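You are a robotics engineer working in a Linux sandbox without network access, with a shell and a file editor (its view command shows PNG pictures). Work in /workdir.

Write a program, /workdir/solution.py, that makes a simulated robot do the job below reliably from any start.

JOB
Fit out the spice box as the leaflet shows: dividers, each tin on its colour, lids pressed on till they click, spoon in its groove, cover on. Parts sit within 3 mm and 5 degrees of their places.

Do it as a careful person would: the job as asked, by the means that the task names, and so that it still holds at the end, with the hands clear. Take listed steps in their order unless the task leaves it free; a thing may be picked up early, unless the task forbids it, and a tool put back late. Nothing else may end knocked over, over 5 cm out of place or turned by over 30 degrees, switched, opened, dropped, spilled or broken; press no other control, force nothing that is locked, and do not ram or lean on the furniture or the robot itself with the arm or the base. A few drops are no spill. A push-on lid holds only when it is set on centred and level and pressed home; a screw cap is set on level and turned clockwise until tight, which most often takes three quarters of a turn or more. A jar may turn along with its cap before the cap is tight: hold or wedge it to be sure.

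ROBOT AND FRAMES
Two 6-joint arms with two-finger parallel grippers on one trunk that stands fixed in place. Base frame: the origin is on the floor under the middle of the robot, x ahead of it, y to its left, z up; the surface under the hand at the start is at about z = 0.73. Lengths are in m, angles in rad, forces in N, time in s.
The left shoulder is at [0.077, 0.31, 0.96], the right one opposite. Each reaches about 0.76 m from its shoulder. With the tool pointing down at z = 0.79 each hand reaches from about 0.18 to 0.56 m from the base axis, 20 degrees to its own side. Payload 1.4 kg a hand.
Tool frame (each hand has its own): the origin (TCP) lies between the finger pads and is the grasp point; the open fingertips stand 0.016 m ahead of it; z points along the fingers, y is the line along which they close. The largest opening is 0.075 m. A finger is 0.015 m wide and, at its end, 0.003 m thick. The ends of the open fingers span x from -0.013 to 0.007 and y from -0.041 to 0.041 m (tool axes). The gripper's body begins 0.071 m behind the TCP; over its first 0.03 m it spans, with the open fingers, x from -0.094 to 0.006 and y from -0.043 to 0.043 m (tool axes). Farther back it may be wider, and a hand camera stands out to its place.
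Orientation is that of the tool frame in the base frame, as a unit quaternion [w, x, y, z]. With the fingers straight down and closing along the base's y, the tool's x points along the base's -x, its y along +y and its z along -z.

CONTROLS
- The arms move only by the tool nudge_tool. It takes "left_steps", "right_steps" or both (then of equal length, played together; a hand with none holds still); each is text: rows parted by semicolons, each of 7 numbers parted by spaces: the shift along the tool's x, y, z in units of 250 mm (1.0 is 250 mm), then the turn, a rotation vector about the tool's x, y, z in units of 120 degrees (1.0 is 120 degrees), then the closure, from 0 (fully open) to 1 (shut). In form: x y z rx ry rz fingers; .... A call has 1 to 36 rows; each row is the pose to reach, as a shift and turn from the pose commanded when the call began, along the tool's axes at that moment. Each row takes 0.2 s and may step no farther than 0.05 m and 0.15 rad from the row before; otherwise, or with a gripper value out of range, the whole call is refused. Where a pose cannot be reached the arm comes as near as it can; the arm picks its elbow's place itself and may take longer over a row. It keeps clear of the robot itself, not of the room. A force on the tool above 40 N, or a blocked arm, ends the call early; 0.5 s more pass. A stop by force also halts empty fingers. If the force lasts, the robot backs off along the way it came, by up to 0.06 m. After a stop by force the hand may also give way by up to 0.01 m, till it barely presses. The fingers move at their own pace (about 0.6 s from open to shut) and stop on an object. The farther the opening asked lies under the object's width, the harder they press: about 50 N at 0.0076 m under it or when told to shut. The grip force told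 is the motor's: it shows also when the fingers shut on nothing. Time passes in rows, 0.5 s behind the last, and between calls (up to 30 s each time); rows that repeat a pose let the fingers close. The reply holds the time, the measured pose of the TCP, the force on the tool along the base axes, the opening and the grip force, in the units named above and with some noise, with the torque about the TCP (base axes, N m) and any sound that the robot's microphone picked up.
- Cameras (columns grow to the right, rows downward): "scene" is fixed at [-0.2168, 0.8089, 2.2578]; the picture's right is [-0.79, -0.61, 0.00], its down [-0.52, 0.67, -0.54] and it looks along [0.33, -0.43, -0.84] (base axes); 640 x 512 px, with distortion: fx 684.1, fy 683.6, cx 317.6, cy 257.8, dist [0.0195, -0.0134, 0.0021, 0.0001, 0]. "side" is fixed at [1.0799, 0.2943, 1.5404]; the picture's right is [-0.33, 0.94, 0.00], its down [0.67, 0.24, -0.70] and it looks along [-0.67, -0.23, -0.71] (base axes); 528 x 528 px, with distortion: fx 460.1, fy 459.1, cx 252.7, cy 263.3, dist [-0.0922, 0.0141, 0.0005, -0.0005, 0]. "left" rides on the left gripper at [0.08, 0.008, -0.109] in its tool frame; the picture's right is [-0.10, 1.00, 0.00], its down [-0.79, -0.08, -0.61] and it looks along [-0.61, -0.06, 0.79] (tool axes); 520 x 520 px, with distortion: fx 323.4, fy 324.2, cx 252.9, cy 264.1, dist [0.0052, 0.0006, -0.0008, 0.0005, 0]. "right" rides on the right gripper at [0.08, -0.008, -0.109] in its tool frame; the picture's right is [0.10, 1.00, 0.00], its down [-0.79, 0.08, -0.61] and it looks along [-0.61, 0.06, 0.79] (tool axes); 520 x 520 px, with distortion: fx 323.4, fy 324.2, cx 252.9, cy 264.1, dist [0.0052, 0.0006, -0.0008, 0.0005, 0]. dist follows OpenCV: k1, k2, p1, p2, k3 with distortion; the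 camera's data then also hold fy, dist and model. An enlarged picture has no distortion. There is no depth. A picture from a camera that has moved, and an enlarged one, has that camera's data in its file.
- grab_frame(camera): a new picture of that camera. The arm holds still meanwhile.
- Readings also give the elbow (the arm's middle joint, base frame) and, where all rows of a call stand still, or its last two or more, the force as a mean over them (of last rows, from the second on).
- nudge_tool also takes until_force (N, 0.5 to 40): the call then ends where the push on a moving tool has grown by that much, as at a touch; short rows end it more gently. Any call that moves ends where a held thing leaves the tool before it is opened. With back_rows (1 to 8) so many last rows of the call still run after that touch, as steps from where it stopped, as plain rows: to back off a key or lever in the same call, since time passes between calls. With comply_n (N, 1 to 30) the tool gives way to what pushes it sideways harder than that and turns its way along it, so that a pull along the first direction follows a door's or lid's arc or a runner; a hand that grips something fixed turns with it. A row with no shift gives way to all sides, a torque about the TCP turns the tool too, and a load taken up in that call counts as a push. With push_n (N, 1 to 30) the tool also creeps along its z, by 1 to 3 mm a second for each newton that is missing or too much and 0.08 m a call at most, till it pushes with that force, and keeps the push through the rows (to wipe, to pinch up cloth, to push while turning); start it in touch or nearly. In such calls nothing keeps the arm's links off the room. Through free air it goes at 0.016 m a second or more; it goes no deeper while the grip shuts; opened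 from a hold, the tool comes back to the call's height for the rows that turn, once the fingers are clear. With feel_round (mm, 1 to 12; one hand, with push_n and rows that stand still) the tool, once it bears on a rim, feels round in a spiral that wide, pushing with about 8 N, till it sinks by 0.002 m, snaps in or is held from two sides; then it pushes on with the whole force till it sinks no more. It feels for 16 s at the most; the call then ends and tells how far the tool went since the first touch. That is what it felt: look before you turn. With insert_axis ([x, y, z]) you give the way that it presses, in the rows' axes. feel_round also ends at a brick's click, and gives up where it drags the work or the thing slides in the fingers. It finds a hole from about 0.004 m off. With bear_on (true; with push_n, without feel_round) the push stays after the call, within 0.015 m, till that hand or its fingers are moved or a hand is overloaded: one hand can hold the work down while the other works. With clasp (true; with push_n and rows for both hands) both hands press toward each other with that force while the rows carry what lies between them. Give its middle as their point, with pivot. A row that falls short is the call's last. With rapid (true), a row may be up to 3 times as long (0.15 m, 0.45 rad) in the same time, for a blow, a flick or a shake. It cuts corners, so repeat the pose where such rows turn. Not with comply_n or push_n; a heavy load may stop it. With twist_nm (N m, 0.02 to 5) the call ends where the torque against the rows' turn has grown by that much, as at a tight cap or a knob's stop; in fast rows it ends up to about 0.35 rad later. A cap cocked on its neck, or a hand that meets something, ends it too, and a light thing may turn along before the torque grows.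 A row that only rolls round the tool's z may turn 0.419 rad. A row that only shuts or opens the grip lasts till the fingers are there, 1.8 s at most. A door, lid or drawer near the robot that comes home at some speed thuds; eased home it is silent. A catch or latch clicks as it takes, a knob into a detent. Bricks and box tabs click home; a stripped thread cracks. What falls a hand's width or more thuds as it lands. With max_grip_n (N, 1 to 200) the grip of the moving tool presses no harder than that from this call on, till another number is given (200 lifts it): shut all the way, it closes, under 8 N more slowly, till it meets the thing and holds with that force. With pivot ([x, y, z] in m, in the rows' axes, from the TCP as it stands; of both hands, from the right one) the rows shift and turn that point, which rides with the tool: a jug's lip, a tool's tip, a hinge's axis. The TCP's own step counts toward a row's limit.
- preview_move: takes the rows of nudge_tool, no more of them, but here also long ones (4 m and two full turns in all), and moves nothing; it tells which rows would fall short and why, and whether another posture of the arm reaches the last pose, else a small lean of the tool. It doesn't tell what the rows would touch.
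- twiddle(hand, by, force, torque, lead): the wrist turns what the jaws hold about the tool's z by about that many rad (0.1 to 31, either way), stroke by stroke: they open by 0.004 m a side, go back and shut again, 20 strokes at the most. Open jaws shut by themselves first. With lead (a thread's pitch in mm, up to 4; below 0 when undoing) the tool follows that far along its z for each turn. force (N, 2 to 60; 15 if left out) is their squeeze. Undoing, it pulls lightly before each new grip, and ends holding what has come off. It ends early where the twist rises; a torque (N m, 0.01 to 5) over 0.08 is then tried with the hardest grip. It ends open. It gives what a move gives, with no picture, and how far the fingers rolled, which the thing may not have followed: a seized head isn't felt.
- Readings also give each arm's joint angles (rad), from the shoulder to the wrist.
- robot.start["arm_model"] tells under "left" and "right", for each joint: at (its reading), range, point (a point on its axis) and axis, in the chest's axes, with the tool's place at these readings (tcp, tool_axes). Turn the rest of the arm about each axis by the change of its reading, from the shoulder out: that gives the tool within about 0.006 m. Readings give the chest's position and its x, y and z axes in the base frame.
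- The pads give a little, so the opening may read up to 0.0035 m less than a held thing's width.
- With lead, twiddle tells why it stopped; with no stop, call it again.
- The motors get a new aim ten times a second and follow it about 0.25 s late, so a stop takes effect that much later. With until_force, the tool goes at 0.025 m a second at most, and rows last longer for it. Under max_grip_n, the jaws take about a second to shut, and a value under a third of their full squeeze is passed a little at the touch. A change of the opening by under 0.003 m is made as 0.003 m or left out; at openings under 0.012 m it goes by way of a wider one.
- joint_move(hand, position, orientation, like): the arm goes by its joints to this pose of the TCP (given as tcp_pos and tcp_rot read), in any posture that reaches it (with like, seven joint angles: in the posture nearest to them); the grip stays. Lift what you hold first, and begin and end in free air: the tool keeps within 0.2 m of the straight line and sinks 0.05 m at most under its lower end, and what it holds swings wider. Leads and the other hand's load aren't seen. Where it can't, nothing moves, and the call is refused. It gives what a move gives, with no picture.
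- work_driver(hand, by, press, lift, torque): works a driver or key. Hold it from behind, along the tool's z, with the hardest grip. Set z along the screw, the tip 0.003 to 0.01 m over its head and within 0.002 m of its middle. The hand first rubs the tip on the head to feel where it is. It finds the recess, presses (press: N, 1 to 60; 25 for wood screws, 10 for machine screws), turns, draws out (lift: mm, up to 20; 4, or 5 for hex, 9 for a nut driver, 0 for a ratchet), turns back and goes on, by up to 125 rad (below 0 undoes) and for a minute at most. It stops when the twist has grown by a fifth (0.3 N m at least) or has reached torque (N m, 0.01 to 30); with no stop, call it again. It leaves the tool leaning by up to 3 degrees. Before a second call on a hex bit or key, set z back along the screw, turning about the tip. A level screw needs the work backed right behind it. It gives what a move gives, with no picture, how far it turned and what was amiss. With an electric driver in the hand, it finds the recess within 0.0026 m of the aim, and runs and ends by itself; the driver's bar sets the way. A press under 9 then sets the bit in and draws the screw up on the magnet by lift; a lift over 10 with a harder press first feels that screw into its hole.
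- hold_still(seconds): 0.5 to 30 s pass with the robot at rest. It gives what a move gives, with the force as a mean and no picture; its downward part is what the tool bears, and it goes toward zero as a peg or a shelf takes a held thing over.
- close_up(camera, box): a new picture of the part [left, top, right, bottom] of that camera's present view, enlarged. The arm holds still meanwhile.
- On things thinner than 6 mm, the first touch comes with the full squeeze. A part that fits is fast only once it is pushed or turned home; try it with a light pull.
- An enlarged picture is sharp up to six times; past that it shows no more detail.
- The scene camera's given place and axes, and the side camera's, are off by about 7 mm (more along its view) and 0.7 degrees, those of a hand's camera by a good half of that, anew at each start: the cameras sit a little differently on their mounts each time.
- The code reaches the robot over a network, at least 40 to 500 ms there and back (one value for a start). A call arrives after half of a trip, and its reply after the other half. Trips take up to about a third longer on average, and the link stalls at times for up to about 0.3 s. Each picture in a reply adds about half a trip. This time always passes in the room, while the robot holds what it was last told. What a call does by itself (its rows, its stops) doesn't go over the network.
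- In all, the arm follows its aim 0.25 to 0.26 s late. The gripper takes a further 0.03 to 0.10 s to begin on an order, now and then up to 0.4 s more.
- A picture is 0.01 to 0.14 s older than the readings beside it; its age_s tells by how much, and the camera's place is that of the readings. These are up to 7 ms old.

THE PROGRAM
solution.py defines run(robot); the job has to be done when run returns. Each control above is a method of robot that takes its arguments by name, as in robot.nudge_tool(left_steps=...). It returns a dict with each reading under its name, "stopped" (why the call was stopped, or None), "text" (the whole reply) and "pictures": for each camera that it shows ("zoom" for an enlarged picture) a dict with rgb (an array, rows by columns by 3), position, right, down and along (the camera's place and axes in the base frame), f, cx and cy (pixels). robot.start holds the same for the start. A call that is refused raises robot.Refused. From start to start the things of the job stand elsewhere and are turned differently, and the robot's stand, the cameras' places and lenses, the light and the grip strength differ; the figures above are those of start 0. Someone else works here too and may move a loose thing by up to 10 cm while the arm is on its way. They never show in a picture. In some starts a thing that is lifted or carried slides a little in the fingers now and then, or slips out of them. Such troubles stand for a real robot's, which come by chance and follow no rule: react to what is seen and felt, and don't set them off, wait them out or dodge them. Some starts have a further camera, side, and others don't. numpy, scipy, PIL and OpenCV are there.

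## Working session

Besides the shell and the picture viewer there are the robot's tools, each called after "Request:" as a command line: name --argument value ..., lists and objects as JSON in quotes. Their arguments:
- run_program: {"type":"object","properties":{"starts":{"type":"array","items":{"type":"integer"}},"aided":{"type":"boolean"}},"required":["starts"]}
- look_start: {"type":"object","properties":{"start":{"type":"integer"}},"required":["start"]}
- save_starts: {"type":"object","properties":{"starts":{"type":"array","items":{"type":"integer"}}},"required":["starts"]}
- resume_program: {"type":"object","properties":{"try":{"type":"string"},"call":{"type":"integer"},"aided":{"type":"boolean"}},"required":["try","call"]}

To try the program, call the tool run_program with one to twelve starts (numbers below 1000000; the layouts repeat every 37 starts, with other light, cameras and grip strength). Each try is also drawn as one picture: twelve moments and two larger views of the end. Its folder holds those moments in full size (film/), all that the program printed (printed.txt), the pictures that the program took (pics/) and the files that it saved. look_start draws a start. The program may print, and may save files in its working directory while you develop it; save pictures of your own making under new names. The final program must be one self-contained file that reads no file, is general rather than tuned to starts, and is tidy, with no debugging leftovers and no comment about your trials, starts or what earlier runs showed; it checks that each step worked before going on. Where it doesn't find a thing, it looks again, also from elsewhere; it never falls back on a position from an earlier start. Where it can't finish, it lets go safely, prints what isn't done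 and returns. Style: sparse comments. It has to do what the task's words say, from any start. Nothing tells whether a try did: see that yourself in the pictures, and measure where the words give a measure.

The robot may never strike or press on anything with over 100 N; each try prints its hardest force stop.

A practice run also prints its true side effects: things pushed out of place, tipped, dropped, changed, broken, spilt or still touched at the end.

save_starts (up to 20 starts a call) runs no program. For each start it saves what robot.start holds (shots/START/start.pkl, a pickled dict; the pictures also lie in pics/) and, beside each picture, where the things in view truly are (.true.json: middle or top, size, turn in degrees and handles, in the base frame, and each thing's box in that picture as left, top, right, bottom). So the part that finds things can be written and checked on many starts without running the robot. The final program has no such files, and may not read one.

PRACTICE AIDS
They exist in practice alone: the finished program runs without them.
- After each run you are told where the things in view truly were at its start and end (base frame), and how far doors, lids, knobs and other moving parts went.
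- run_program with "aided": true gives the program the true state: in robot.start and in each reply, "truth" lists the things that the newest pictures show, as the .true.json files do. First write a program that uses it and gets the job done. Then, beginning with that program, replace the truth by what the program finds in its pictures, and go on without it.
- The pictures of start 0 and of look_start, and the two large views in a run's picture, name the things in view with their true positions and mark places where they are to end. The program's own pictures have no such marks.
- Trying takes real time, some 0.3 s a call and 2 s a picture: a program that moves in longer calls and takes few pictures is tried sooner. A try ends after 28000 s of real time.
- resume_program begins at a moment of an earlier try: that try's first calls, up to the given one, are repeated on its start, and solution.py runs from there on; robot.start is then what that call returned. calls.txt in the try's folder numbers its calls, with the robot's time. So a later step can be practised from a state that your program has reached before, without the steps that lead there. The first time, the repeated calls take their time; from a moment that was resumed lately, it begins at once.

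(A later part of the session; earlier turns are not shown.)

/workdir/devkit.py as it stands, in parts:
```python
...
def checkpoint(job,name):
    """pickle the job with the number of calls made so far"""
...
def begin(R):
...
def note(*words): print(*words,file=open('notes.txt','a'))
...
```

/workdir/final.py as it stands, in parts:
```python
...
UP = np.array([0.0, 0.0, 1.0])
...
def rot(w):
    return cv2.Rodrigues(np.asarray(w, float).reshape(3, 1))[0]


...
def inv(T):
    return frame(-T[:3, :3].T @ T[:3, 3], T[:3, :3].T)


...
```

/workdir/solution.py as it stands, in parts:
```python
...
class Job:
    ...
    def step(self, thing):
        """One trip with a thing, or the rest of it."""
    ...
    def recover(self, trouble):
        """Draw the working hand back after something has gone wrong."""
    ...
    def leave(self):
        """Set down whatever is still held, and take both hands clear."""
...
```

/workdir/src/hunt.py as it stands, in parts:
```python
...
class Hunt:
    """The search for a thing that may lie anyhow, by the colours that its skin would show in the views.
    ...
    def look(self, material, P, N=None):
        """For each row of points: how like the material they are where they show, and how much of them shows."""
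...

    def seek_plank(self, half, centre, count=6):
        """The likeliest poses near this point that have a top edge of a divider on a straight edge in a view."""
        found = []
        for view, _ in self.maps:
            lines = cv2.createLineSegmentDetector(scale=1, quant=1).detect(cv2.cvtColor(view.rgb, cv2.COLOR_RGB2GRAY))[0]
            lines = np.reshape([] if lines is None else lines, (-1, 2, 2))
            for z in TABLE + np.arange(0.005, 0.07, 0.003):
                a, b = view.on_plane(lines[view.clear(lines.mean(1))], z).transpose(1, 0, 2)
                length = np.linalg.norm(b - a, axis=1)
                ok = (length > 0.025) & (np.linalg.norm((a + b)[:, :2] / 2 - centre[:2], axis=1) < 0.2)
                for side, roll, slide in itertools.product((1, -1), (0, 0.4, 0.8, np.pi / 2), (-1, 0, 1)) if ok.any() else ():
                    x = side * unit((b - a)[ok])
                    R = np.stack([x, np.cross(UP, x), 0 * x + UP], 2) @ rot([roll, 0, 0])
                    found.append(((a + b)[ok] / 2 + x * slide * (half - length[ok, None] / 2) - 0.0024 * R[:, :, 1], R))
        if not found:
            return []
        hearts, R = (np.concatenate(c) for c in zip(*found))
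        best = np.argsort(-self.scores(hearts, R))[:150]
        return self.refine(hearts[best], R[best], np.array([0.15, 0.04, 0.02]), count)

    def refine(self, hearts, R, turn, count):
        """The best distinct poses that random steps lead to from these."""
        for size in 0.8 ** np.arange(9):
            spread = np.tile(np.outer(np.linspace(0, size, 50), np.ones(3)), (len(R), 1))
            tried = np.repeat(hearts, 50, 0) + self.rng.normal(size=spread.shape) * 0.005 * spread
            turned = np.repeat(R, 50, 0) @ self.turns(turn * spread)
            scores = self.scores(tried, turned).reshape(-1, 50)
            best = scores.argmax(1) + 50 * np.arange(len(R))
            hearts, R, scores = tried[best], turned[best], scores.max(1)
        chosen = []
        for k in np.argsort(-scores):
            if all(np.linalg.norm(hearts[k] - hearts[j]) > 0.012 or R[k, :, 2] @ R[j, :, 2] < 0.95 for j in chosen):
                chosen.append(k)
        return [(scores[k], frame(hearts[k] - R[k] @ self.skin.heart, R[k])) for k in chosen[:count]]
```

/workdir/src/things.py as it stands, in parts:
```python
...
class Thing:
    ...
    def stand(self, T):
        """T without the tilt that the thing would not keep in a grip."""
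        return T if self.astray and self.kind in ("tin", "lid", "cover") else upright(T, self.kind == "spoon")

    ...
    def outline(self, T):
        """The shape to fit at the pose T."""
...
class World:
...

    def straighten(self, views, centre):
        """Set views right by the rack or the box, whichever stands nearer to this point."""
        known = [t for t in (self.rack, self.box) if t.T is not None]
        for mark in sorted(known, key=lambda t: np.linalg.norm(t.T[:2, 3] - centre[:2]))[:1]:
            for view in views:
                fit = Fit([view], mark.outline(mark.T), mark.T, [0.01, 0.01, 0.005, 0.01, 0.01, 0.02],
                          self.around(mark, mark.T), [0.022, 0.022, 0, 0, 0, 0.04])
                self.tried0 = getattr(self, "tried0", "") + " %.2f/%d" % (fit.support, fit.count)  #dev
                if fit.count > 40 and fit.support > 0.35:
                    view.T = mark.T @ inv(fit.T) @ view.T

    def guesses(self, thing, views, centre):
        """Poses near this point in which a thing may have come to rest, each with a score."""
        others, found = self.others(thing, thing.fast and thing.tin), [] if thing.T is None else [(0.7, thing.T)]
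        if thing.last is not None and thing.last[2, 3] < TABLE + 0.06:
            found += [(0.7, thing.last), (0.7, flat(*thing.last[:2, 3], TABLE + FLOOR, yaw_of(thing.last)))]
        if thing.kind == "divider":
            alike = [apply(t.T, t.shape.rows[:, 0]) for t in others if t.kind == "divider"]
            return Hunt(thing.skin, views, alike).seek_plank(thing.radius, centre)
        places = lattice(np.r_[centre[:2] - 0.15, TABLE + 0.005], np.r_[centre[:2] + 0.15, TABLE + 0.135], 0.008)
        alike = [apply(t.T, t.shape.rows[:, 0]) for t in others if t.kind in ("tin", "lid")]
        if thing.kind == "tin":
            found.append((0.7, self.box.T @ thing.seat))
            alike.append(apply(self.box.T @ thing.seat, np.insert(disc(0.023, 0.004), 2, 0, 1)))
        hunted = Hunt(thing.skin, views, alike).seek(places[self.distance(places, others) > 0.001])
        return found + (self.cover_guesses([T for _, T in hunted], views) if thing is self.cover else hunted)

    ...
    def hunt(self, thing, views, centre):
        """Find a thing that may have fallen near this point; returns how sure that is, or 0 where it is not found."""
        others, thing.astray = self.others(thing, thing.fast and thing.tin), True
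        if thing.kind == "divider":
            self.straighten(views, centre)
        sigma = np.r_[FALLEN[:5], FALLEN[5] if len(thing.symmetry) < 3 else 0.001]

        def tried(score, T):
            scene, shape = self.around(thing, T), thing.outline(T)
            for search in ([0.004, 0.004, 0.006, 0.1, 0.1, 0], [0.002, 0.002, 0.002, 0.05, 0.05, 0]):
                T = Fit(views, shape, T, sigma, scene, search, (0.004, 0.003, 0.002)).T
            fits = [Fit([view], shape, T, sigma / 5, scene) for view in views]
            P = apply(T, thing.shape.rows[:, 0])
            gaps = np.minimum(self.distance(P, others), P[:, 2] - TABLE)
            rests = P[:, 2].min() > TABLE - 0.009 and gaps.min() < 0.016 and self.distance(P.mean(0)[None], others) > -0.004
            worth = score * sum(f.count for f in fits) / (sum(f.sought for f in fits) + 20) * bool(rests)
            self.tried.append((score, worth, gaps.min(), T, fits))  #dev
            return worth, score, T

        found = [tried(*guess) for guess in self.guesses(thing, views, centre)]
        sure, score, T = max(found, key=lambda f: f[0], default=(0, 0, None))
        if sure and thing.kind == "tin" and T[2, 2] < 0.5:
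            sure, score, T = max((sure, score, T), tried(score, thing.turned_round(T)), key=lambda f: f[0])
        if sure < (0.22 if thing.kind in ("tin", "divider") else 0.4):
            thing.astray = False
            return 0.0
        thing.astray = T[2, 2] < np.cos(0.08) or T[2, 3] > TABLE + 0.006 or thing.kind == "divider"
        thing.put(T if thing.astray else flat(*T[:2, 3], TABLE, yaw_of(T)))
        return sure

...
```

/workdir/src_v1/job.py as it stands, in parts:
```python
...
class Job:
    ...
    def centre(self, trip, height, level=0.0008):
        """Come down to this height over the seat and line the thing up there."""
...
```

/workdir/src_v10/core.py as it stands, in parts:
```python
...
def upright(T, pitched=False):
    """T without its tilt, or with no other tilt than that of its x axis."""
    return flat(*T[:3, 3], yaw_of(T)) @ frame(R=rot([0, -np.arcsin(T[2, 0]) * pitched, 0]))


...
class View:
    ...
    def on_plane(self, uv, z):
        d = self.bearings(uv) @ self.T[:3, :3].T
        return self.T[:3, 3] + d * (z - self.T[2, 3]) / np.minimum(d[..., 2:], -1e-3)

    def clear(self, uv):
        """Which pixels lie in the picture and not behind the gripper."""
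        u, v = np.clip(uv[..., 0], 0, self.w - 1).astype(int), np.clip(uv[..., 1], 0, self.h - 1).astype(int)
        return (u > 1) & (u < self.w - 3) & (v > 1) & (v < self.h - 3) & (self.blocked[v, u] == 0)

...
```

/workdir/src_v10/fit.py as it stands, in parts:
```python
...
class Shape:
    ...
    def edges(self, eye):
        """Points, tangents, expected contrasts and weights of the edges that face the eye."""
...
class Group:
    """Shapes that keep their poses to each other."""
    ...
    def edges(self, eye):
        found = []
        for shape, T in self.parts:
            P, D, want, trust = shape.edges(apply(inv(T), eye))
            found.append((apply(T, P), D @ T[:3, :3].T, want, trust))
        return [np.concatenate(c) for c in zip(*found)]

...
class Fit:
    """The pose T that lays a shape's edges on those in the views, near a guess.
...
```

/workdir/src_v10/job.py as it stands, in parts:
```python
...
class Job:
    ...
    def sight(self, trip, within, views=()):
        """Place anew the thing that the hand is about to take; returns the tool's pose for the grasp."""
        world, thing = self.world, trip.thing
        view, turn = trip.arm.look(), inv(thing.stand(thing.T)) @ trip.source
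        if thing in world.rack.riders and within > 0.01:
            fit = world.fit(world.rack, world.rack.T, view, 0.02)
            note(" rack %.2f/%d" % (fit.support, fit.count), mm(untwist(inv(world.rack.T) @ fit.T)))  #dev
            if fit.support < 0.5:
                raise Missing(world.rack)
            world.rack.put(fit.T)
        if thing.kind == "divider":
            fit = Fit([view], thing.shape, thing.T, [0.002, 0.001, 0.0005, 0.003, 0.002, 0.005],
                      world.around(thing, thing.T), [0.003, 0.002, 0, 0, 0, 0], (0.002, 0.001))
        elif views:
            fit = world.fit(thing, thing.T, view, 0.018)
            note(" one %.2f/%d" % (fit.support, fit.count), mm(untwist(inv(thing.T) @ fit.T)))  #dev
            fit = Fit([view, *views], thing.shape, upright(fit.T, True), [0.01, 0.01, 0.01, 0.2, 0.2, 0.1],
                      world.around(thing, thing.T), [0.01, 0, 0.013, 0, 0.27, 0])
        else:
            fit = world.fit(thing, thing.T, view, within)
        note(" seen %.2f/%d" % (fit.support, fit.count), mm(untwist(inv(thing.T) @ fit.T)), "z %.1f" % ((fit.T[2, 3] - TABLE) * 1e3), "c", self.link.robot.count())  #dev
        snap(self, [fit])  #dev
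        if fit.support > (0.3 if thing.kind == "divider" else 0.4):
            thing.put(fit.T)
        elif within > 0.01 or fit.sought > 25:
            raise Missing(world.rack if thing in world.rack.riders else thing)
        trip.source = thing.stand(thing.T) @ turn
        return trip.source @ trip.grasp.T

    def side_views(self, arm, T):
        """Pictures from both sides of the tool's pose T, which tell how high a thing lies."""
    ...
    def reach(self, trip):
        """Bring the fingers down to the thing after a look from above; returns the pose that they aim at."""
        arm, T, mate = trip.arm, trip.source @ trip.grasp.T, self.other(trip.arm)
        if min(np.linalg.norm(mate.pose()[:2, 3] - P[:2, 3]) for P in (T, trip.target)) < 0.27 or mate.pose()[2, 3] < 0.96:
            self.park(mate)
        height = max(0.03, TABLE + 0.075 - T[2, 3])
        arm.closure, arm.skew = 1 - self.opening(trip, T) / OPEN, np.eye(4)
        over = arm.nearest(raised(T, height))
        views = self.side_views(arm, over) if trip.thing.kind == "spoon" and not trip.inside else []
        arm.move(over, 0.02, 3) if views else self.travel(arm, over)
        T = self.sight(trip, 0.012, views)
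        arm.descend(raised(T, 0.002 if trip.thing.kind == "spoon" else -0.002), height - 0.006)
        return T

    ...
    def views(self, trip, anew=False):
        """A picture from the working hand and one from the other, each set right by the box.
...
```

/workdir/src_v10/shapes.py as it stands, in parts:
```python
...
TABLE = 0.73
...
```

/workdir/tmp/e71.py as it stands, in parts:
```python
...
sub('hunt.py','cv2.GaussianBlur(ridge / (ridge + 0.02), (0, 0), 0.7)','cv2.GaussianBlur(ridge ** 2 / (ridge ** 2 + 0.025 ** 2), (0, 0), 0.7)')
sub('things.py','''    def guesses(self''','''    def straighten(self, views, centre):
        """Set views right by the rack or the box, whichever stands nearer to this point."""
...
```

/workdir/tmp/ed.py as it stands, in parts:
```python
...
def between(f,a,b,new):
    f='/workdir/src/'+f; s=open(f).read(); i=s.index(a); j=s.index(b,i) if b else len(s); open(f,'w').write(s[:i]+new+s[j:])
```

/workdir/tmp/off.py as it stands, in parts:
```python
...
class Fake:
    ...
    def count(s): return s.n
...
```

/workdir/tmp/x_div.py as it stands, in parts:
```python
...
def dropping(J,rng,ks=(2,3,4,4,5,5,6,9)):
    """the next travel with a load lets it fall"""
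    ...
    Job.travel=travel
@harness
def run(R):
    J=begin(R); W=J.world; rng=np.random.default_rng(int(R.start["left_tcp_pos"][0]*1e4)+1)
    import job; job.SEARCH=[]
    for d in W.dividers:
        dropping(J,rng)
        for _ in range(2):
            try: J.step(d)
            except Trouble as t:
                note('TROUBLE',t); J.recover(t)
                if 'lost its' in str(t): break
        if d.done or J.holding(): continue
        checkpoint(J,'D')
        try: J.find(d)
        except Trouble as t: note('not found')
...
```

View /workdir/tmp/a.png

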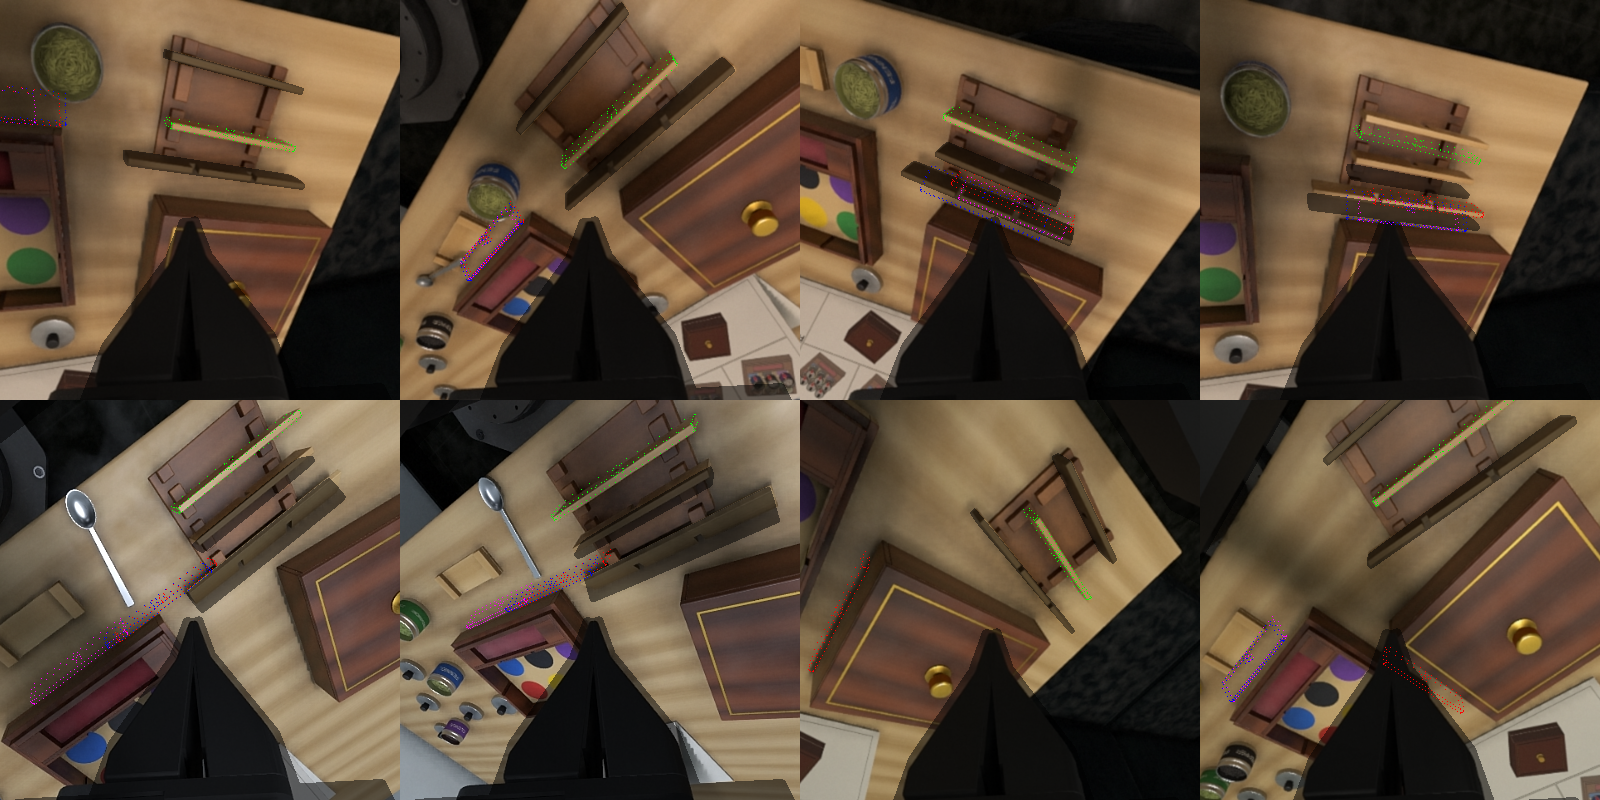

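```bash
cd /workdir && cat > tmp/e72.py <<'E'
from tmp.ed import *
between('hunt.py','''    def seek_plank(''','''    def refine(''','')
s=open('/workdir/src/hunt.py').read()
s+='''

class PlankHunt(Hunt):
    """The search for a divider, which has the table's colour and shows by its long edges."""

    def scores(self, hearts, R):
        total = 0.0
        for material, P, N, weight in self.skin.groups:
            P = hearts[:, None] + (P - self.skin.heart) @ R.transpose(0, 2, 1)
            like, seen = self.look(material, P, N @ R.transpose(0, 2, 1))
            total = total + weight * seen * (like - (0.45 if material == "edge" else 0.8))
            total = total - 10 * np.maximum(TABLE - 0.003 - P[..., 2].min(1), 0)
        return total - 0.05 * np.abs(R[:, 2, 1])

    def along_edges(self, half, centre, count=8):
        """The likeliest poses near this point that have a top edge on a straight edge in one of the views."""
        found = [(np.zeros((0, 3)), np.zeros((0, 3, 3)))]
        for view, _ in self.maps:
            lines = cv2.createLineSegmentDetector(scale=1, quant=1).detect(cv2.cvtColor(view.rgb, cv2.COLOR_RGB2GRAY))[0]
            lines = np.reshape([] if lines is None else lines, (-1, 2, 2))
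            for z in TABLE + np.arange(0.005, 0.07, 0.003):
                a, b = view.on_plane(lines[view.clear(lines.mean(1))], z).transpose(1, 0, 2)
                middle, length = (a + b) / 2, np.linalg.norm(b - a, axis=1, keepdims=True)
                ok = (length[:, 0] > 0.025) & (np.linalg.norm((middle - centre)[:, :2], axis=1) < 0.17)
                for side, roll, slide in itertools.product((1, -1), (0, 0.7, np.pi / 2), (-1, -0.5, 0, 0.5, 1)):
                    x = side * (b - a)[ok] / length[ok]
                    R = np.stack([x, np.cross(UP, x), 0 * x + UP], 2) @ rot([roll, 0, 0])
                    found.append((middle[ok] + x * slide * (half - length[ok] / 2) - 0.0024 * R[:, :, 1], R))
        hearts, R = (np.concatenate(c) for c in zip(*found))
        best = np.argsort(-self.scores(hearts, R))[:120]
        return self.refine(hearts[best], R[best], np.array([0.15, 0.04, 0.02]), count) if len(best) else []
'''
open('/workdir/src/hunt.py','w').write(s)
sub('things.py','return Hunt(thing.skin, views, alike).seek_plank(thing.radius, centre)','return [(0.7, T) for _, T in PlankHunt(thing.skin, views, alike).along_edges(thing.radius, centre)]')
E
./py tmp/e72.py; ./py tmp/h8.py '066*'
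```

```text
10 55 tilt 0  0.83/467 0.75/358 17s | sure 0.62 0.62(0.70) g1 [0 1 1] t1 y-0; 0.62(0.70) g1 [0 1 1] t1 y-0; 0.59(0.70) g7 [0 6 2] t23 y-0;
10 70 tilt 0  0.79/287 0.81/309 12s | sure 0.59 0.59(0.70) g4 [ 0 -1  4] t1 y-0; 0.53(0.70) g5 [2 4 6] t25 y-1; 0.52(0.70) g5 [11 -1  5] t1 y-0;
10 83 tilt 0  0.67/100 0.48/55 15s | sure 0.44 0.44(0.70) g2 [ -1 -13  -3] t0 y0; 0.43(0.70) g-3 [  7  29 -14] t21 y0; 0.42(0.70) g7 [ 4 18  8] t2 y-0;
17 54 tilt 0  0.80/172 0.76/112 18s | sure 0.64 0.64(0.70) g-1 [-1  0 -1] t1 y0; 0.60(0.70) g-4 [-1  6  0] t26 y0; 0.49(0.70) g2 [-63  -3   8] t3 y1;
17 67 tilt 0  0.84/336 0.77/129 14s | sure 0.56 0.56(0.70) g0 [-1  0  1] t10 y-1; 0.51(0.70) g2 [10 -2  2] t0 y0; 0.48(0.70) g3 [-2  5  4] t32 y0;
17 80 tilt 0  0.65/91 0.71/103 13s | sure 0.62 0.62(0.70) g1 [ 0 -4  3] t1 y0; 0.62(0.70) g1 [ 0 -4  4] t1 y0; 0.62(0.70) g1 [ 0 -4  4] t1 y0;
22 54 tilt 129  0.80/420 0.84/444 18s | sure 0.45 0.45(0.70) g-3 [ 0 -3  0] t34 y-0; 0.35(0.70) g-7 [ 0 -9 -4] t3 y0; 0.32(0.70) g1 [ 23 -15  10] t29 y1;
22 67 tilt 0  0.77/304 0.75/267 14s | sure 0.61 0.61(0.70) g0 [-1 -2  2] t2 y0; 0.61(0.70) g0 [-1 -2  2] t2 y0; 0.57(0.70) g6 [ 2 -3  7] t1 y-0;
22 80 tilt 0  0.41/53 0.46/70 13s | sure 0.62 0.62(0.70) g-1 [-1 -6  0] t1 y-0; 0.60(0.70) g-4 [ 0 -5 -5] t3 y-0; 0.57(0.70) g-2 [ 11  53 -17] t20 y2;
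28 54 tilt 0  0.81/537 0.80/408 15s | sure 0.64 0.64(0.70) g0 [1 0 0] t1 y-0; 0.64(0.70) g0 [1 0 0] t1 y-0; 0.60(0.70) g3 [1 3 1] t16 y-0;
28 67 tilt 0  0.87/348 0.77/174 12s | sure 0.62 0.62(0.70) g-3 [ 0  1 -3] t2 y-1; 0.53(0.70) g-3 [14  0 -3] t0 y-1; 0.53(0.70) g-2 [-19  -1  -2] t6 y-1;
28 82 tilt 90  0.77/105 0.80/85 12s | sure 0.51 0.51(0.70) g-4 [116 226   0] t6 y-74; 0.48(0.70) g-3 [119 220   4] t8 y-74; 0.45(0.70) g8 [275  87  37] t6 y15;
3 54 tilt 0  0.78/307 0.83/313 15s | sure 0.64 0.64(0.70) g2 [-1  0  1] t1 y0; 0.55(0.70) g2 [-3 -3  9] t4 y1; 0.54(0.70) g1 [ 1 -3 11] t4 y1;
3 68 tilt 0  0.74/220 0.73/233 10s | sure 0.57 0.57(0.70) g6 [ 0 -2  8] t3 y1; 0.55(0.70) g6 [-4 -3 10] t5 y2; 0.52(0.70) g7 [ 9 -2  9] t3 y2;
3 81 tilt 0  0.49/57 0.48/59 10s | sure 0.51 0.51(0.70) g1 [-1 16  0] t1 y0; 0.48(0.70) g-0 [ -1 -14   1] t3 y1; 0.47(0.70) g-4 [ -3  -4 -12] t30 y1;
32 54 tilt 90  0.83/440 0.77/164 11s | sure 0.38 0.38(0.70) g-3 [156  93  24] t2 y-84; 0.30(0.70) g-1 [  9 -14  10] t1 y-0; 0.29(0.70) g-7 [7 7 3] t5 y-0;
32 67 tilt 180  0.86/620 0.75/465 10s | sure 0.63 0.63(0.70) g0 [ 2 -5 -1] t0 y-0; 0.54(0.70) g-4 [31 -5 -1] t0 y-0; 0.54(0.70) g-1 [ 1 -1 -1] t16 y-0;
32 81 tilt 90  0.43/75 0.51/89 8s | sure 0.47 0.47(0.70) g-2 [ 85 143  -5] t1 y35; 0.41(0.70) g1 [ -7 -52  -2] t4 y-2; 0.36(0.70) g-6 [  1   8 -11] t6 y0;
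```

```bash
cd /workdir && cat > tmp/e73.py <<'E'
from tmp.ed import *
sub('things.py','return [(0.7, T) for _, T in PlankHunt(thing.skin, views, alike).along_edges(thing.radius, centre)]','return found + PlankHunt(thing.skin, views, alike).along_edges(thing.radius, centre)')
sub('hunt.py','return total - 0.05 * np.abs(R[:, 2, 1])','return 0.3 + 2 * total - 0.1 * np.abs(R[:, 2, 1])')
between('things.py','    def straighten(','    def guesses(','''    def straighten(self, views, centre):
        """Set views right by the large things, and then by the one that stands nearest to this point."""
        marks = [t for t in (self.box, self.rack, self.cover) if t.T is not None]
        near = min(marks, key=lambda t: np.linalg.norm(t.T[:2, 3] - centre[:2]) + (t is self.cover))
        whole = Group([(t.outline(t.T), inv(near.T) @ t.T) for t in marks])
        for view, (shape, within) in itertools.product(views, ((whole, 0.022), (near.outline(near.T), 0.008))):
            fit = Fit([view], shape, near.T, [0.01, 0.01, 0.005, 0.01, 0.01, 0.02], (), [within, within, 0, 0, 0, 0.04])
            self.tried0 = getattr(self, "tried0", "") + " %.2f/%d" % (fit.support, fit.count)  #dev
            if fit.count > 40 and fit.support > 0.3:
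                view.T = near.T @ inv(fit.T) @ view.T

''')
E
./py tmp/e73.py; ./py tmp/h8.py '066*'
```

```text
10 55 tilt 0  0.64/757 0.84/470 0.67/1136 0.75/360 16s | sure 0.72 0.72(0.81) g1 [0 1 0] t0 y-0; 0.67(0.76) g-1 [0 1 0] t1 y-0; 0.62(0.67) g2 [0 3 1] t12 y-0;
10 70 tilt 0  0.65/720 0.74/294 0.72/958 0.80/332 13s | sure 0.66 0.66(0.79) g4 [ 0 -1  4] t1 y-0; 0.57(0.75) g6 [0 4 5] t23 y-0; 0.53(0.72) g4 [10 -1  4] t0 y-0;
10 83 tilt 0  0.75/853 0.58/114 0.65/512 0.46/79 12s | sure 0.29 0.29(0.62) g0 [-89 -77 -15] t4 y5; 0.28(0.59) g-6 [-33 -72 -17] t7 y5; 0.27(0.60) g1 [ 12 -68 -14] t6 y5;
17 54 tilt 0  0.88/1226 0.81/174 0.79/782 0.68/100 14s | sure 0.67 0.67(0.73) g-2 [-1  0 -1] t1 y0; 0.54(0.68) g-6 [-2  8  0] t34 y1; 0.40(0.56) g-0 [-62  -1   2] t2 y1;
17 67 tilt 0  0.78/942 0.85/337 0.83/897 0.80/132 12s | sure 0.56 0.56(0.62) g0 [-1 -2  1] t1 y-1; 0.40(0.58) g3 [-1  5  3] t32 y-1; 0.39(0.54) g2 [10 -2  2] t1 y0;
17 80 tilt 0  0.81/739 0.56/94 0.81/1030 0.62/107 12s | sure 0.68 0.68(0.79) g0 [ 0 -4  3] t3 y-1; 0.53(0.70) g-0 [-6 -5  5] t2 y-0; 0.49(0.71) g-3 [0 2 5] t28 y-1;
22 54 tilt 129  0.76/993 0.80/427 0.72/841 0.85/450 13s | sure 0.27 0.27(0.55) g-8 [ 0 -9 -5] t3 y0; 0.26(0.52) g-4 [ 0 -1 -2] t43 y1; 0.26(0.49) g-3 [30 -4 -1] t31 y0;
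22 67 tilt 0  0.64/552 0.76/303 0.70/688 0.75/266 8s | sure 0.70 0.70(0.80) g0 [-1 -2  2] t2 y0; 0.58(0.71) g-4 [ 4 -1 -2] t11 y2; 0.56(0.65) g0 [-1 -2  2] t2 y0;
22 80 tilt 0  0.76/702 0.46/78 0.74/746 0.48/81 9s | sure 0.72 0.72(0.81) g-1 [-1 -6  1] t2 y0; 0.64(0.77) g-4 [  2  -3 -20] t1 y0; 0.61(0.69) g-1 [-1 -6  1] t2 y0;
28 54 tilt 0  0.76/894 0.81/537 0.83/1321 0.81/410 11s | sure 0.72 0.72(0.79) g-0 [1 0 0] t1 y-0; 0.55(0.65) g4 [1 3 1] t17 y-0; 0.52(0.57) g-0 [1 0 0] t1 y-0;
28 67 tilt 0  0.73/796 0.78/341 0.79/983 0.69/181 11s | sure 0.67 0.67(0.77) g-2 [ 0  0 -2] t1 y-1; 0.53(0.69) g-2 [15  0 -2] t0 y-1; 0.42(0.60) g-2 [25  0 -2] t0 y-1;
28 82 tilt 90  0.71/603 0.63/116 0.79/916 0.60/89 8s | sure 0.38 0.38(0.52) g-4 [116 225   1] t6 y-74; 0.31(0.49) g-3 [113 239   4] t5 y-76; 0.30(0.46) g9 [267  84  39] t7 y15;
3 54 tilt 0  0.66/965 0.77/305 0.59/740 0.81/308 11s | sure 0.63 0.63(0.69) g2 [-1  0  1] t1 y0; 0.49(0.62) g2 [-3 -3  9] t4 y1; 0.47(0.64) g5 [-1  7  4] t36 y0;
3 68 tilt 0  0.68/858 0.75/219 0.76/1014 0.71/227 8s | sure 0.62 0.62(0.75) g7 [-1 -2  7] t1 y1; 0.49(0.64) g7 [-3 -3  9] t2 y1; 0.48(0.71) g9 [-1  3  9] t27 y1;
3 81 tilt 0  0.71/699 0.41/69 0.73/773 0.51/93 8s | sure 0.40 0.40(0.59) g-4 [ -1  -5 -11] t3 y1; 0.33(0.49) g2 [ 1 -8  4] t2 y0; 0.33(0.50) g-3 [-14  -5 -11] t0 y1;
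32 54 tilt 90  0.62/816 0.83/443 0.80/1183 0.76/161 14s | sure 0.00 0.22(0.39) g-3 [157  87  27] t10 y-84; 0.18(0.42) g-7 [7 7 4] t6 y-0; 0.17(0.39) g-1 [ 10 -14  11] t2 y-0;
32 67 tilt 180  0.82/1006 0.86/620 0.78/605 0.75/465 13s | sure 0.73 0.73(0.80) g0 [ 2 -4 -1] t0 y-0; 0.57(0.75) g-1 [ 1 -1  0] t17 y-0; 0.51(0.68) g-2 [29 -5 -1] t0 y-0;
32 81 tilt 90  0.64/439 0.44/76 0.73/714 0.46/80 9s | sure 0.33 0.33(0.49) g-2 [ 86 144  -6] t0 y35; 0.29(0.48) g13 [169 -61   8] t5 y-3; 0.25(0.50) g1 [-10 -51  -2] t3 y-2;
```

```bash
cd /workdir && cat > tmp/e74.py <<'E'
from tmp.ed import *
sub('things.py','if fit.count > 40 and fit.support > 0.3:\n                view.T','if fit.count > 150 and fit.support > 0.4:\n                view.T')
sub('things.py','if sure < (0.22 if thing.kind in ("tin", "divider") else 0.4):','if sure < (0.22 if thing.kind == "tin" else 0.4):')
sub('things.py','''        return T if self.astray and self.kind in ("tin", "lid", "cover") else upright(T, self.kind == "spoon")''','''        keeps = self.astray and self.kind != "spoon" and (self.kind != "divider" or T[2, 2] < 0.97)
        return T if keeps else upright(T, self.kind == "spoon" or self.astray)''')
sub('job.py','''        if thing.kind == "divider":
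            fit = Fit([view], thing.shape, thing.T, [0.002,''','''        if thing.kind == "divider" and not (thing.astray and within > 0.01):
            fit = Fit([view], thing.shape, thing.T, [0.002,''')
sub('job.py','''thing.shape, upright(fit.T, True), [0.01''','''thing.shape, thing.stand(fit.T), [0.01''')
sub('job.py','''        views = self.side_views(arm, over) if trip.thing.kind == "spoon" and not trip.inside else []''','''        unsure = trip.thing.kind == "spoon" or trip.thing.kind == "divider" and trip.thing.astray
        views = self.side_views(arm, over) if unsure and not trip.inside else []''')
E
./py tmp/e74.py; ./py tmp/h8.py '066*' | awk 'NR%3==0'; grep -n "astray" src/*.py | cut -c1-170
```

```text
10 83 tilt 0  0.75/853 0.58/114 0.65/512 0.46/79 10s | sure 0.71 0.71(0.83) g-1 [ 3  0 -1] t1 y-0; 0.61(0.77) g1 [3 6 1] t29 y-1; 0.52(0.70) g-1 [12  0 -1] t1 y-0;
17 80 tilt 0  0.81/739 0.56/94 0.81/1030 0.62/107 12s | sure 0.71 0.71(0.79) g-1 [ 2 -3 -2] t0 y-0; 0.53(0.74) g-4 [1 4 0] t29 y-0; 0.48(0.68) g-2 [-6 -2 -3] t1 y-0;
22 80 tilt 0  0.76/702 0.46/78 0.74/746 0.48/81 12s | sure 0.76 0.76(0.85) g-1 [ 2 -4 -1] t0 y0; 0.68(0.80) g-2 [  7   0 -16] t4 y-0; 0.64(0.71) g-2 [ 2 -4 -2] t0 y0;
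28 82 tilt 90  0.71/603 0.63/116 0.79/916 0.60/89 13s | sure 0.00 0.29(0.48) g-5 [ 44 105  -2] t36 y17; 0.28(0.49) g7 [53 96 21] t24 y15; 0.26(0.50) g1 [122 222   3] t5 y-74;
3 81 tilt 0  0.71/699 0.41/69 0.73/773 0.51/93 9s | sure 0.78 0.78(0.85) g-1 [ 4 -3 -1] t0 y1; 0.60(0.65) g-1 [ 4 -3 -1] t0 y1; 0.59(0.76) g1 [3 3 1] t28 y1;
32 81 tilt 90  0.64/439 0.44/76 0.73/714 0.46/80 8s | sure 0.00 0.26(0.50) g11 [ -3 -52   7] t2 y-2; 0.25(0.49) g-6 [  3   8 -11] t3 y0; 0.25(0.47) g-5 [  3  14 -10] t22 y0;
src/arm.py:186:        astray = np.abs(self.chain.joints(self.aim) - np.array(self.reading("joint angles"))[JOINTS]) / PLAY
src/arm.py:187:        if self.name in self.link.unsure or astray.max() > 5:
src/arm.py:188:            __import__("devkit").note("  sync", self.name, self.name in self.link.unsure, astray)  #dev
src/grasps.py:162:        askew = [0, 20, 0] if placing or not thing.astray else [1.5, 20, 0]
src/job.py:126:            note(" find", thing.name, k, len(views), "%.2f %.2f" % (first, sure), thing.astray, "c", self.link.robot.count())  #dev
src/job.py:203:        if thing.astray and thing.kind in ("tin", "lid") and thing.T[2, 2] < 0.9 and not thing.fast:
src/job.py:216:        if thing.kind == "lid" and far and not (inside or thing.astray or world.spoon.done) and thing.T[0, 3] > 0.45:
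src/job.py:294:        if thing.kind == "divider" and not (thing.astray and within > 0.01):
src/job.py:340:        unsure = trip.thing.kind == "spoon" or trip.thing.kind == "divider" and trip.thing.astray
src/job.py:813:            if not world.cover.astray:
src/things.py:22:    It is astray while it lies tipped or on top of something.
src/things.py:29:        self.done = self.fast = self.astray = False
src/things.py:39:        keeps = self.astray and self.kind != "spoon" and (self.kind != "divider" or T[2, 2] < 0.97)
src/things.py:40:        return T if keeps else upright(T, self.kind == "spoon" or self.astray)
src/things.py:103:        thing.astray = False
src/things.py:174:        sigma = np.array(FALLEN if thing.astray else RESTING)
src/things.py:179:        search = [within, within, within / 2 * thing.astray, 0, 0, turn]
src/things.py:249:        others, thing.astray = self.others(thing, thing.fast and thing.tin), True
src/things.py:271:            thing.astray = False
src/things.py:273:        thing.astray = T[2, 2] < np.cos(0.08) or T[2, 3] > TABLE + 0.006 or thing.kind == "divider"
src/things.py:274:        thing.put(T if thing.astray else flat(*T[:2, 3], TABLE, yaw_of(T)))
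```

```bash
cd /workdir && ./py - <<'E'
s=open('/workdir/tmp/x_div.py').read()
s=s[:s.index('@harness')]+'''@harness
def run(R):
    J=begin(R); W=J.world; rng=np.random.default_rng(int(R.start["left_tcp_pos"][0]*1e4)+7)
    for d in W.dividers:
        dropping(J,rng,(2,3,4,4,5,5,6,8,11,30)); d.tries=0
        while not d.done and d.tries<7:
            d.tries+=1
            try: J.step(d)
            except Trouble as t: note('TROUBLE',t,'c',R.count()); J.recover(t)
        print(d.name,d.done,d.tries)
        if not d.done: break
        checkpoint(J,'d')
    J.leave()
'''
open('/workdir/tmp/x_div2.py','w').write(s)
E
cp tmp/x_div2.py solution.py
```

```text
(no output)
```

Request:
run_program --starts '[1,4,12,19,28,32]'

```text
start 1: the program ran to its end; ended at 270 s after 89 calls; force stops 0; side effects: none; picture: runs/067_start1/film.png
truly, at the start (base frame, m): spice box middle [0.448, 0.074, 0.749], turned -177.0 degrees; long divider middle [0.336, 0.344, 0.749], turned -87.0 degrees; short divider middle [0.302, 0.342, 0.749], turned -87.0 degrees; short divider middle [0.268, 0.34, 0.749], turned -87.0 degrees; cardamom tin middle [0.376, -0.207, 0.751], turned -11.0 degrees; ginger tin middle [0.472, -0.19, 0.751], turned 28.0 degrees; cinnamon tin middle [0.281, -0.232, 0.751], turned -40.0 degrees; cloves tin middle [0.364, -0.342, 0.751], turned -94.0 degrees; pepper tin middle [0.29, -0.15, 0.751], turned -70.0 degrees; fennel tin middle [0.368, -0.069, 0.751], turned -44.0 degrees; steel spice spoon middle [0.293, 0.036, 0.744], turned -90.0 degrees; spice box cover middle [0.465, 0.409, 0.768], turned -92.0 degrees; tin lid middle [0.462, -0.07, 0.742], turned -87.0 degrees; tin lid middle [0.266, -0.371, 0.742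], turned -5.0 degrees; tin lid middle [0.457, -0.362, 0.742], turned -34.0 degrees; tin lid middle [0.534, -0.099, 0.742], turned -85.0 degrees
truly, at the end (base frame, m): spice box middle [0.448, 0.074, 0.749], turned -177.0 degrees; long divider middle [0.362, 0.348, 0.74], turned -88.0 degrees; short divider middle [0.302, 0.342, 0.749], turned -87.0 degrees; short divider middle [0.268, 0.341, 0.749], turned -87.0 degrees; cardamom tin middle [0.376, -0.207, 0.751], turned -11.0 degrees; ginger tin middle [0.472, -0.19, 0.751], turned 28.0 degrees; cinnamon tin middle [0.281, -0.232, 0.751], turned -40.0 degrees; cloves tin middle [0.364, -0.342, 0.751], turned -94.0 degrees; pepper tin middle [0.29, -0.15, 0.751], turned -70.0 degrees; fennel tin middle [0.368, -0.069, 0.751], turned -44.0 degrees; steel spice spoon middle [0.293, 0.036, 0.744], turned -90.0 degrees; spice box cover middle [0.465, 0.409, 0.768], turned -92.0 degrees; tin lid middle [0.462, -0.07, 0.742], turned -87.0 degrees; tin lid middle [0.266, -0.371, 0.742], turned -5.0 degrees; tin lid middle [0.457, -0.362, 0.742], turned -34.0 degrees; tin lid middle [0.534, -0.099, 0.742], turned -85.0 degrees
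S@41 long divider False 10

start 4: the program ran to its end; ended at 402 s after 136 calls; force stops 0; side effects: none; picture: runs/067_start4/film.png
truly, at the start (base frame, m): spice box middle [0.484, 0.146, 0.749], turned -81.0 degrees; long divider middle [0.434, 0.4, 0.749], turned -96.0 degrees; short divider middle [0.4, 0.404, 0.749], turned -96.0 degrees; short divider middle [0.366, 0.408, 0.749], turned -96.0 degrees; cardamom tin middle [0.415, -0.057, 0.751], turned -157.0 degrees; ginger tin middle [0.329, -0.024, 0.751], turned 174.0 degrees; cinnamon tin middle [0.449, -0.307, 0.751], turned -38.0 degrees; cloves tin middle [0.577, -0.134, 0.751], turned -117.0 degrees; pepper tin middle [0.347, -0.154, 0.751], turned 54.0 degrees; fennel tin middle [0.353, -0.333, 0.751], turned 35.0 degrees; steel spice spoon middle [0.302, 0.193, 0.733], turned -122.0 degrees; spice box cover middle [0.61, 0.471, 0.768], turned 87.0 degrees; tin lid middle [0.504, -0.015, 0.742], turned -102.0 degrees; tin lid middle [0.491, -0.132, 0.742], turned -90.0 degrees; tin lid middle [0.48, -0.219, 0.742], turned -111.0 degrees; tin lid middle [0.62, -0.056, 0.742], turned -82.0 degrees
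truly, at the end (base frame, m): spice box middle [0.484, 0.146, 0.749], turned -81.0 degrees; long divider middle [0.502, 0.148, 0.753], turned 99.0 degrees; short divider middle [0.438, 0.389, 0.738], turned -13.0 degrees; short divider middle [0.367, 0.408, 0.749], turned -96.0 degrees; cardamom tin middle [0.415, -0.057, 0.751], turned -157.0 degrees; ginger tin middle [0.329, -0.024, 0.751], turned 174.0 degrees; cinnamon tin middle [0.449, -0.307, 0.751], turned -38.0 degrees; cloves tin middle [0.577, -0.134, 0.751], turned -117.0 degrees; pepper tin middle [0.347, -0.154, 0.751], turned 54.0 degrees; fennel tin middle [0.353, -0.333, 0.751], turned 35.0 degrees; steel spice spoon middle [0.302, 0.193, 0.733], turned -122.0 degrees; spice box cover middle [0.61, 0.471, 0.768], turned 87.0 degrees; tin lid middle [0.504, -0.015, 0.742], turned -102.0 degrees; tin lid middle [0.491, -0.132, 0.742], turned -90.0 degrees; tin lid middle [0.48, -0.219, 0.742], turned -111.0 degrees; tin lid middle [0.62, -0.056, 0.742], turned -82.0 degrees
S@41 long divider True 2
d@87 short divider False 10

start 12: the program ran to its end; ended at 305 s after 90 calls; force stops 0; side effects: none; picture: runs/067_start12/film.png
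truly, at the start (base frame, m): spice box middle [0.423, 0.184, 0.749], turned -173.0 degrees; long divider middle [0.32, 0.418, 0.749], turned -99.0 degrees; short divider middle [0.286, 0.423, 0.749], turned -99.0 degrees; short divider middle [0.252, 0.428, 0.749], turned -99.0 degrees; cardamom tin middle [0.29, -0.125, 0.751], turned -85.0 degrees; ginger tin middle [0.312, 0.032, 0.751], turned 149.0 degrees; cinnamon tin middle [0.213, -0.226, 0.751], turned 172.0 degrees; cloves tin middle [0.309, -0.205, 0.751], turned 27.0 degrees; pepper tin middle [0.477, -0.04, 0.751], turned -110.0 degrees; fennel tin middle [0.363, -0.343, 0.751], turned 114.0 degrees; steel spice spoon middle [0.204, 0.093, 0.733], turned -72.0 degrees; spice box cover middle [0.482, 0.477, 0.768], turned -8.0 degrees; tin lid middle [0.312, -0.053, 0.742], turned -88.0 degrees; tin lid middle [0.43, -0.122, 0.742], turned -102.0 degrees; tin lid middle [0.471, -0.237, 0.742], turned 115.0 degrees; tin lid middle [0.563, -0.142, 0.742], turned -73.0 degrees
truly, at the end (base frame, m): spice box middle [0.423, 0.184, 0.749], turned -173.0 degrees; long divider middle [0.37, 0.312, 0.732], turned -146.0 degrees; short divider middle [0.286, 0.423, 0.749], turned -99.0 degrees; short divider middle [0.252, 0.428, 0.749], turned -99.0 degrees; cardamom tin middle [0.29, -0.125, 0.751], turned -85.0 degrees; ginger tin middle [0.312, 0.032, 0.751], turned 149.0 degrees; cinnamon tin middle [0.213, -0.226, 0.751], turned 172.0 degrees; cloves tin middle [0.309, -0.205, 0.751], turned 27.0 degrees; pepper tin middle [0.477, -0.04, 0.751], turned -110.0 degrees; fennel tin middle [0.363, -0.343, 0.751], turned 114.0 degrees; steel spice spoon middle [0.204, 0.093, 0.733], turned -72.0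 degrees; spice box cover middle [0.482, 0.477, 0.768], turned -8.0 degrees; tin lid middle [0.312, -0.053, 0.742], turned -88.0 degrees; tin lid middle [0.43, -0.122, 0.742], turned -102.0 degrees; tin lid middle [0.471, -0.237, 0.742], turned 115.0 degrees; tin lid middle [0.563, -0.142, 0.742], turned -73.0 degrees
S@41 long divider False 10

start 19: the program ran to its end; ended at 412 s after 110 calls; force stops 0; side effects: none; picture: runs/067_start19/film.png
truly, at the start (base frame, m): spice box middle [0.371, 0.101, 0.749], turned -82.0 degrees; long divider middle [0.279, 0.337, 0.749], turned -101.0 degrees; short divider middle [0.245, 0.344, 0.749], turned -101.0 degrees; short divider middle [0.212, 0.35, 0.749], turned -101.0 degrees; cardamom tin middle [0.296, -0.149, 0.751], turned -56.0 degrees; ginger tin middle [0.327, -0.067, 0.751], turned -35.0 degrees; cinnamon tin middle [0.315, -0.234, 0.751], turned 0.0 degrees; cloves tin middle [0.592, -0.352, 0.751], turned -50.0 degrees; pepper tin middle [0.204, -0.184, 0.751], turned 14.0 degrees; fennel tin middle [0.395, -0.182, 0.751], turned -168.0 degrees; steel spice spoon middle [0.233, -0.07, 0.733], turned -94.0 degrees; spice box cover middle [0.427, 0.398, 0.768], turned -86.0 degrees; tin lid middle [0.409, -0.105, 0.742], turned -104.0 degrees; tin lid middle [0.224, -0.274, 0.742], turned 32.0 degrees; tin lid middle [0.357, -0.348, 0.742], turned -13.0 degrees; tin lid middle [0.506, -0.068, 0.742], turned 19.0 degrees
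truly, at the end (base frame, m): spice box middle [0.371, 0.101, 0.749], turned -82.0 degrees; long divider middle [0.311, 0.34, 0.732], turned -96.0 degrees; short divider middle [0.246, 0.344, 0.749], turned -101.0 degrees; short divider middle [0.213, 0.35, 0.749], turned -101.0 degrees; cardamom tin middle [0.296, -0.149, 0.751], turned -56.0 degrees; ginger tin middle [0.327, -0.067, 0.751], turned -35.0 degrees; cinnamon tin middle [0.315, -0.234, 0.751], turned 0.0 degrees; cloves tin middle [0.592, -0.352, 0.751], turned -50.0 degrees; pepper tin middle [0.204, -0.184, 0.751], turned 14.0 degrees; fennel tin middle [0.395, -0.182, 0.751], turned -168.0 degrees; steel spice spoon middle [0.233, -0.07, 0.733], turned -94.0 degrees; spice box cover middle [0.427, 0.398, 0.768], turned -86.0 degrees; tin lid middle [0.409, -0.105, 0.742], turned -104.0 degrees; tin lid middle [0.224, -0.274, 0.742], turned 32.0 degrees; tin lid middle [0.357, -0.348, 0.742], turned -13.0 degrees; tin lid middle [0.506, -0.068, 0.742], turned 19.0 degrees
S@41 long divider False 7

start 28: the program ran to its end; ended at 413 s after 142 calls; force stops 0; side effects: none; picture: runs/067_start28/film.png
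truly, at the start (base frame, m): spice box middle [0.358, 0.148, 0.749], turned -87.0 degrees; long divider middle [0.276, 0.411, 0.749], turned -103.0 degrees; short divider middle [0.243, 0.418, 0.749], turned -103.0 degrees; short divider middle [0.21, 0.426, 0.749], turned -103.0 degrees; cardamom tin middle [0.332, -0.132, 0.751], turned -85.0 degrees; ginger tin middle [0.207, 0.035, 0.751], turned 82.0 degrees; cinnamon tin middle [0.202, -0.282, 0.751], turned 170.0 degrees; cloves tin middle [0.214, -0.053, 0.751], turned -76.0 degrees; pepper tin middle [0.331, -0.045, 0.751], turned 165.0 degrees; fennel tin middle [0.291, -0.255, 0.751], turned -85.0 degrees; steel spice spoon middle [0.526, 0.165, 0.733], turned 91.0 degrees; spice box cover middle [0.422, 0.387, 0.768], turned -87.0 degrees; tin lid middle [0.512, -0.253, 0.742], turned 45.0 degrees; tin lid middle [0.407, -0.15, 0.742], turned -100.0 degrees; tin lid middle [0.24, -0.183, 0.742], turned -165.0 degrees; tin lid middle [0.65, -0.106, 0.742], turned -62.0 degrees
truly, at the end (base frame, m): spice box middle [0.358, 0.148, 0.749], turned -87.0 degrees; long divider middle [0.377, 0.15, 0.753], turned 93.0 degrees; short divider middle [0.271, 0.427, 0.747], turned -101.0 degrees; short divider middle [0.211, 0.426, 0.749], turned -102.0 degrees; cardamom tin middle [0.332, -0.132, 0.751], turned -85.0 degrees; ginger tin middle [0.207, 0.035, 0.751], turned 82.0 degrees; cinnamon tin middle [0.202, -0.282, 0.751], turned 170.0 degrees; cloves tin middle [0.214, -0.053, 0.751], turned -76.0 degrees; pepper tin middle [0.331, -0.045, 0.751], turned 165.0 degrees; fennel tin middle [0.291, -0.255, 0.751], turned -85.0 degrees; steel spice spoon middle [0.526, 0.165, 0.733], turned 91.0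 degrees; spice box cover middle [0.422, 0.387, 0.768], turned -87.0 degrees; tin lid middle [0.512, -0.253, 0.742], turned 45.0 degrees; tin lid middle [0.407, -0.15, 0.742], turned -100.0 degrees; tin lid middle [0.24, -0.183, 0.742], turned -165.0 degrees; tin lid middle [0.65, -0.106, 0.742], turned -62.0 degrees
S@41 long divider True 2
d@92 short divider False 7

start 32: the program ran to its end; ended at 289 s after 89 calls; force stops 0; side effects: none; picture: runs/067_start32/film.png
truly, at the start (base frame, m): spice box middle [0.508, 0.171, 0.749], turned 4.0 degrees; long divider middle [0.37, 0.404, 0.749], turned -92.0 degrees; short divider middle [0.336, 0.404, 0.749], turned -92.0 degrees; short divider middle [0.302, 0.405, 0.749], turned -92.0 degrees; cardamom tin middle [0.388, -0.111, 0.751], turned 45.0 degrees; ginger tin middle [0.416, -0.006, 0.751], turned -42.0 degrees; cinnamon tin middle [0.295, -0.051, 0.751], turned 93.0 degrees; cloves tin middle [0.422, -0.304, 0.751], turned -139.0 degrees; pepper tin middle [0.518, -0.048, 0.751], turned -84.0 degrees; fennel tin middle [0.329, 0.043, 0.751], turned -77.0 degrees; steel spice spoon middle [0.338, 0.247, 0.744], turned -138.0 degrees; spice box cover middle [0.534, 0.446, 0.768], turned 94.0 degrees; tin lid middle [0.529, -0.293, 0.742], turned -28.0 degrees; tin lid middle [0.725, -0.214, 0.742], turned 64.0 degrees; tin lid middle [0.338, -0.226, 0.742], turned -45.0 degrees; tin lid middle [0.595, -0.042, 0.742], turned -100.0 degrees
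truly, at the end (base frame, m): spice box middle [0.508, 0.171, 0.749], turned 4.0 degrees; long divider middle [0.398, 0.409, 0.732], turned -92.0 degrees; short divider middle [0.336, 0.404, 0.749], turned -92.0 degrees; short divider middle [0.302, 0.405, 0.749], turned -92.0 degrees; cardamom tin middle [0.388, -0.111, 0.751], turned 45.0 degrees; ginger tin middle [0.416, -0.006, 0.751], turned -42.0 degrees; cinnamon tin middle [0.295, -0.051, 0.751], turned 93.0 degrees; cloves tin middle [0.422, -0.304, 0.751], turned -139.0 degrees; pepper tin middle [0.518, -0.048, 0.751], turned -84.0 degrees; fennel tin middle [0.329, 0.043, 0.751], turned -77.0 degrees; steel spice spoon middle [0.338, 0.247, 0.744], turned -138.0 degrees; spice box cover middle [0.534, 0.446, 0.768], turned 94.0 degrees; tin lid middle [0.529, -0.293, 0.742], turned -28.0 degrees; tin lid middle [0.725, -0.214, 0.742], turned 64.0 degrees; tin lid middle [0.338, -0.226, 0.742], turned -45.0 degrees; tin lid middle [0.595, -0.042, 0.742], turned -100.0 degrees
S@41 long divider False 10
```

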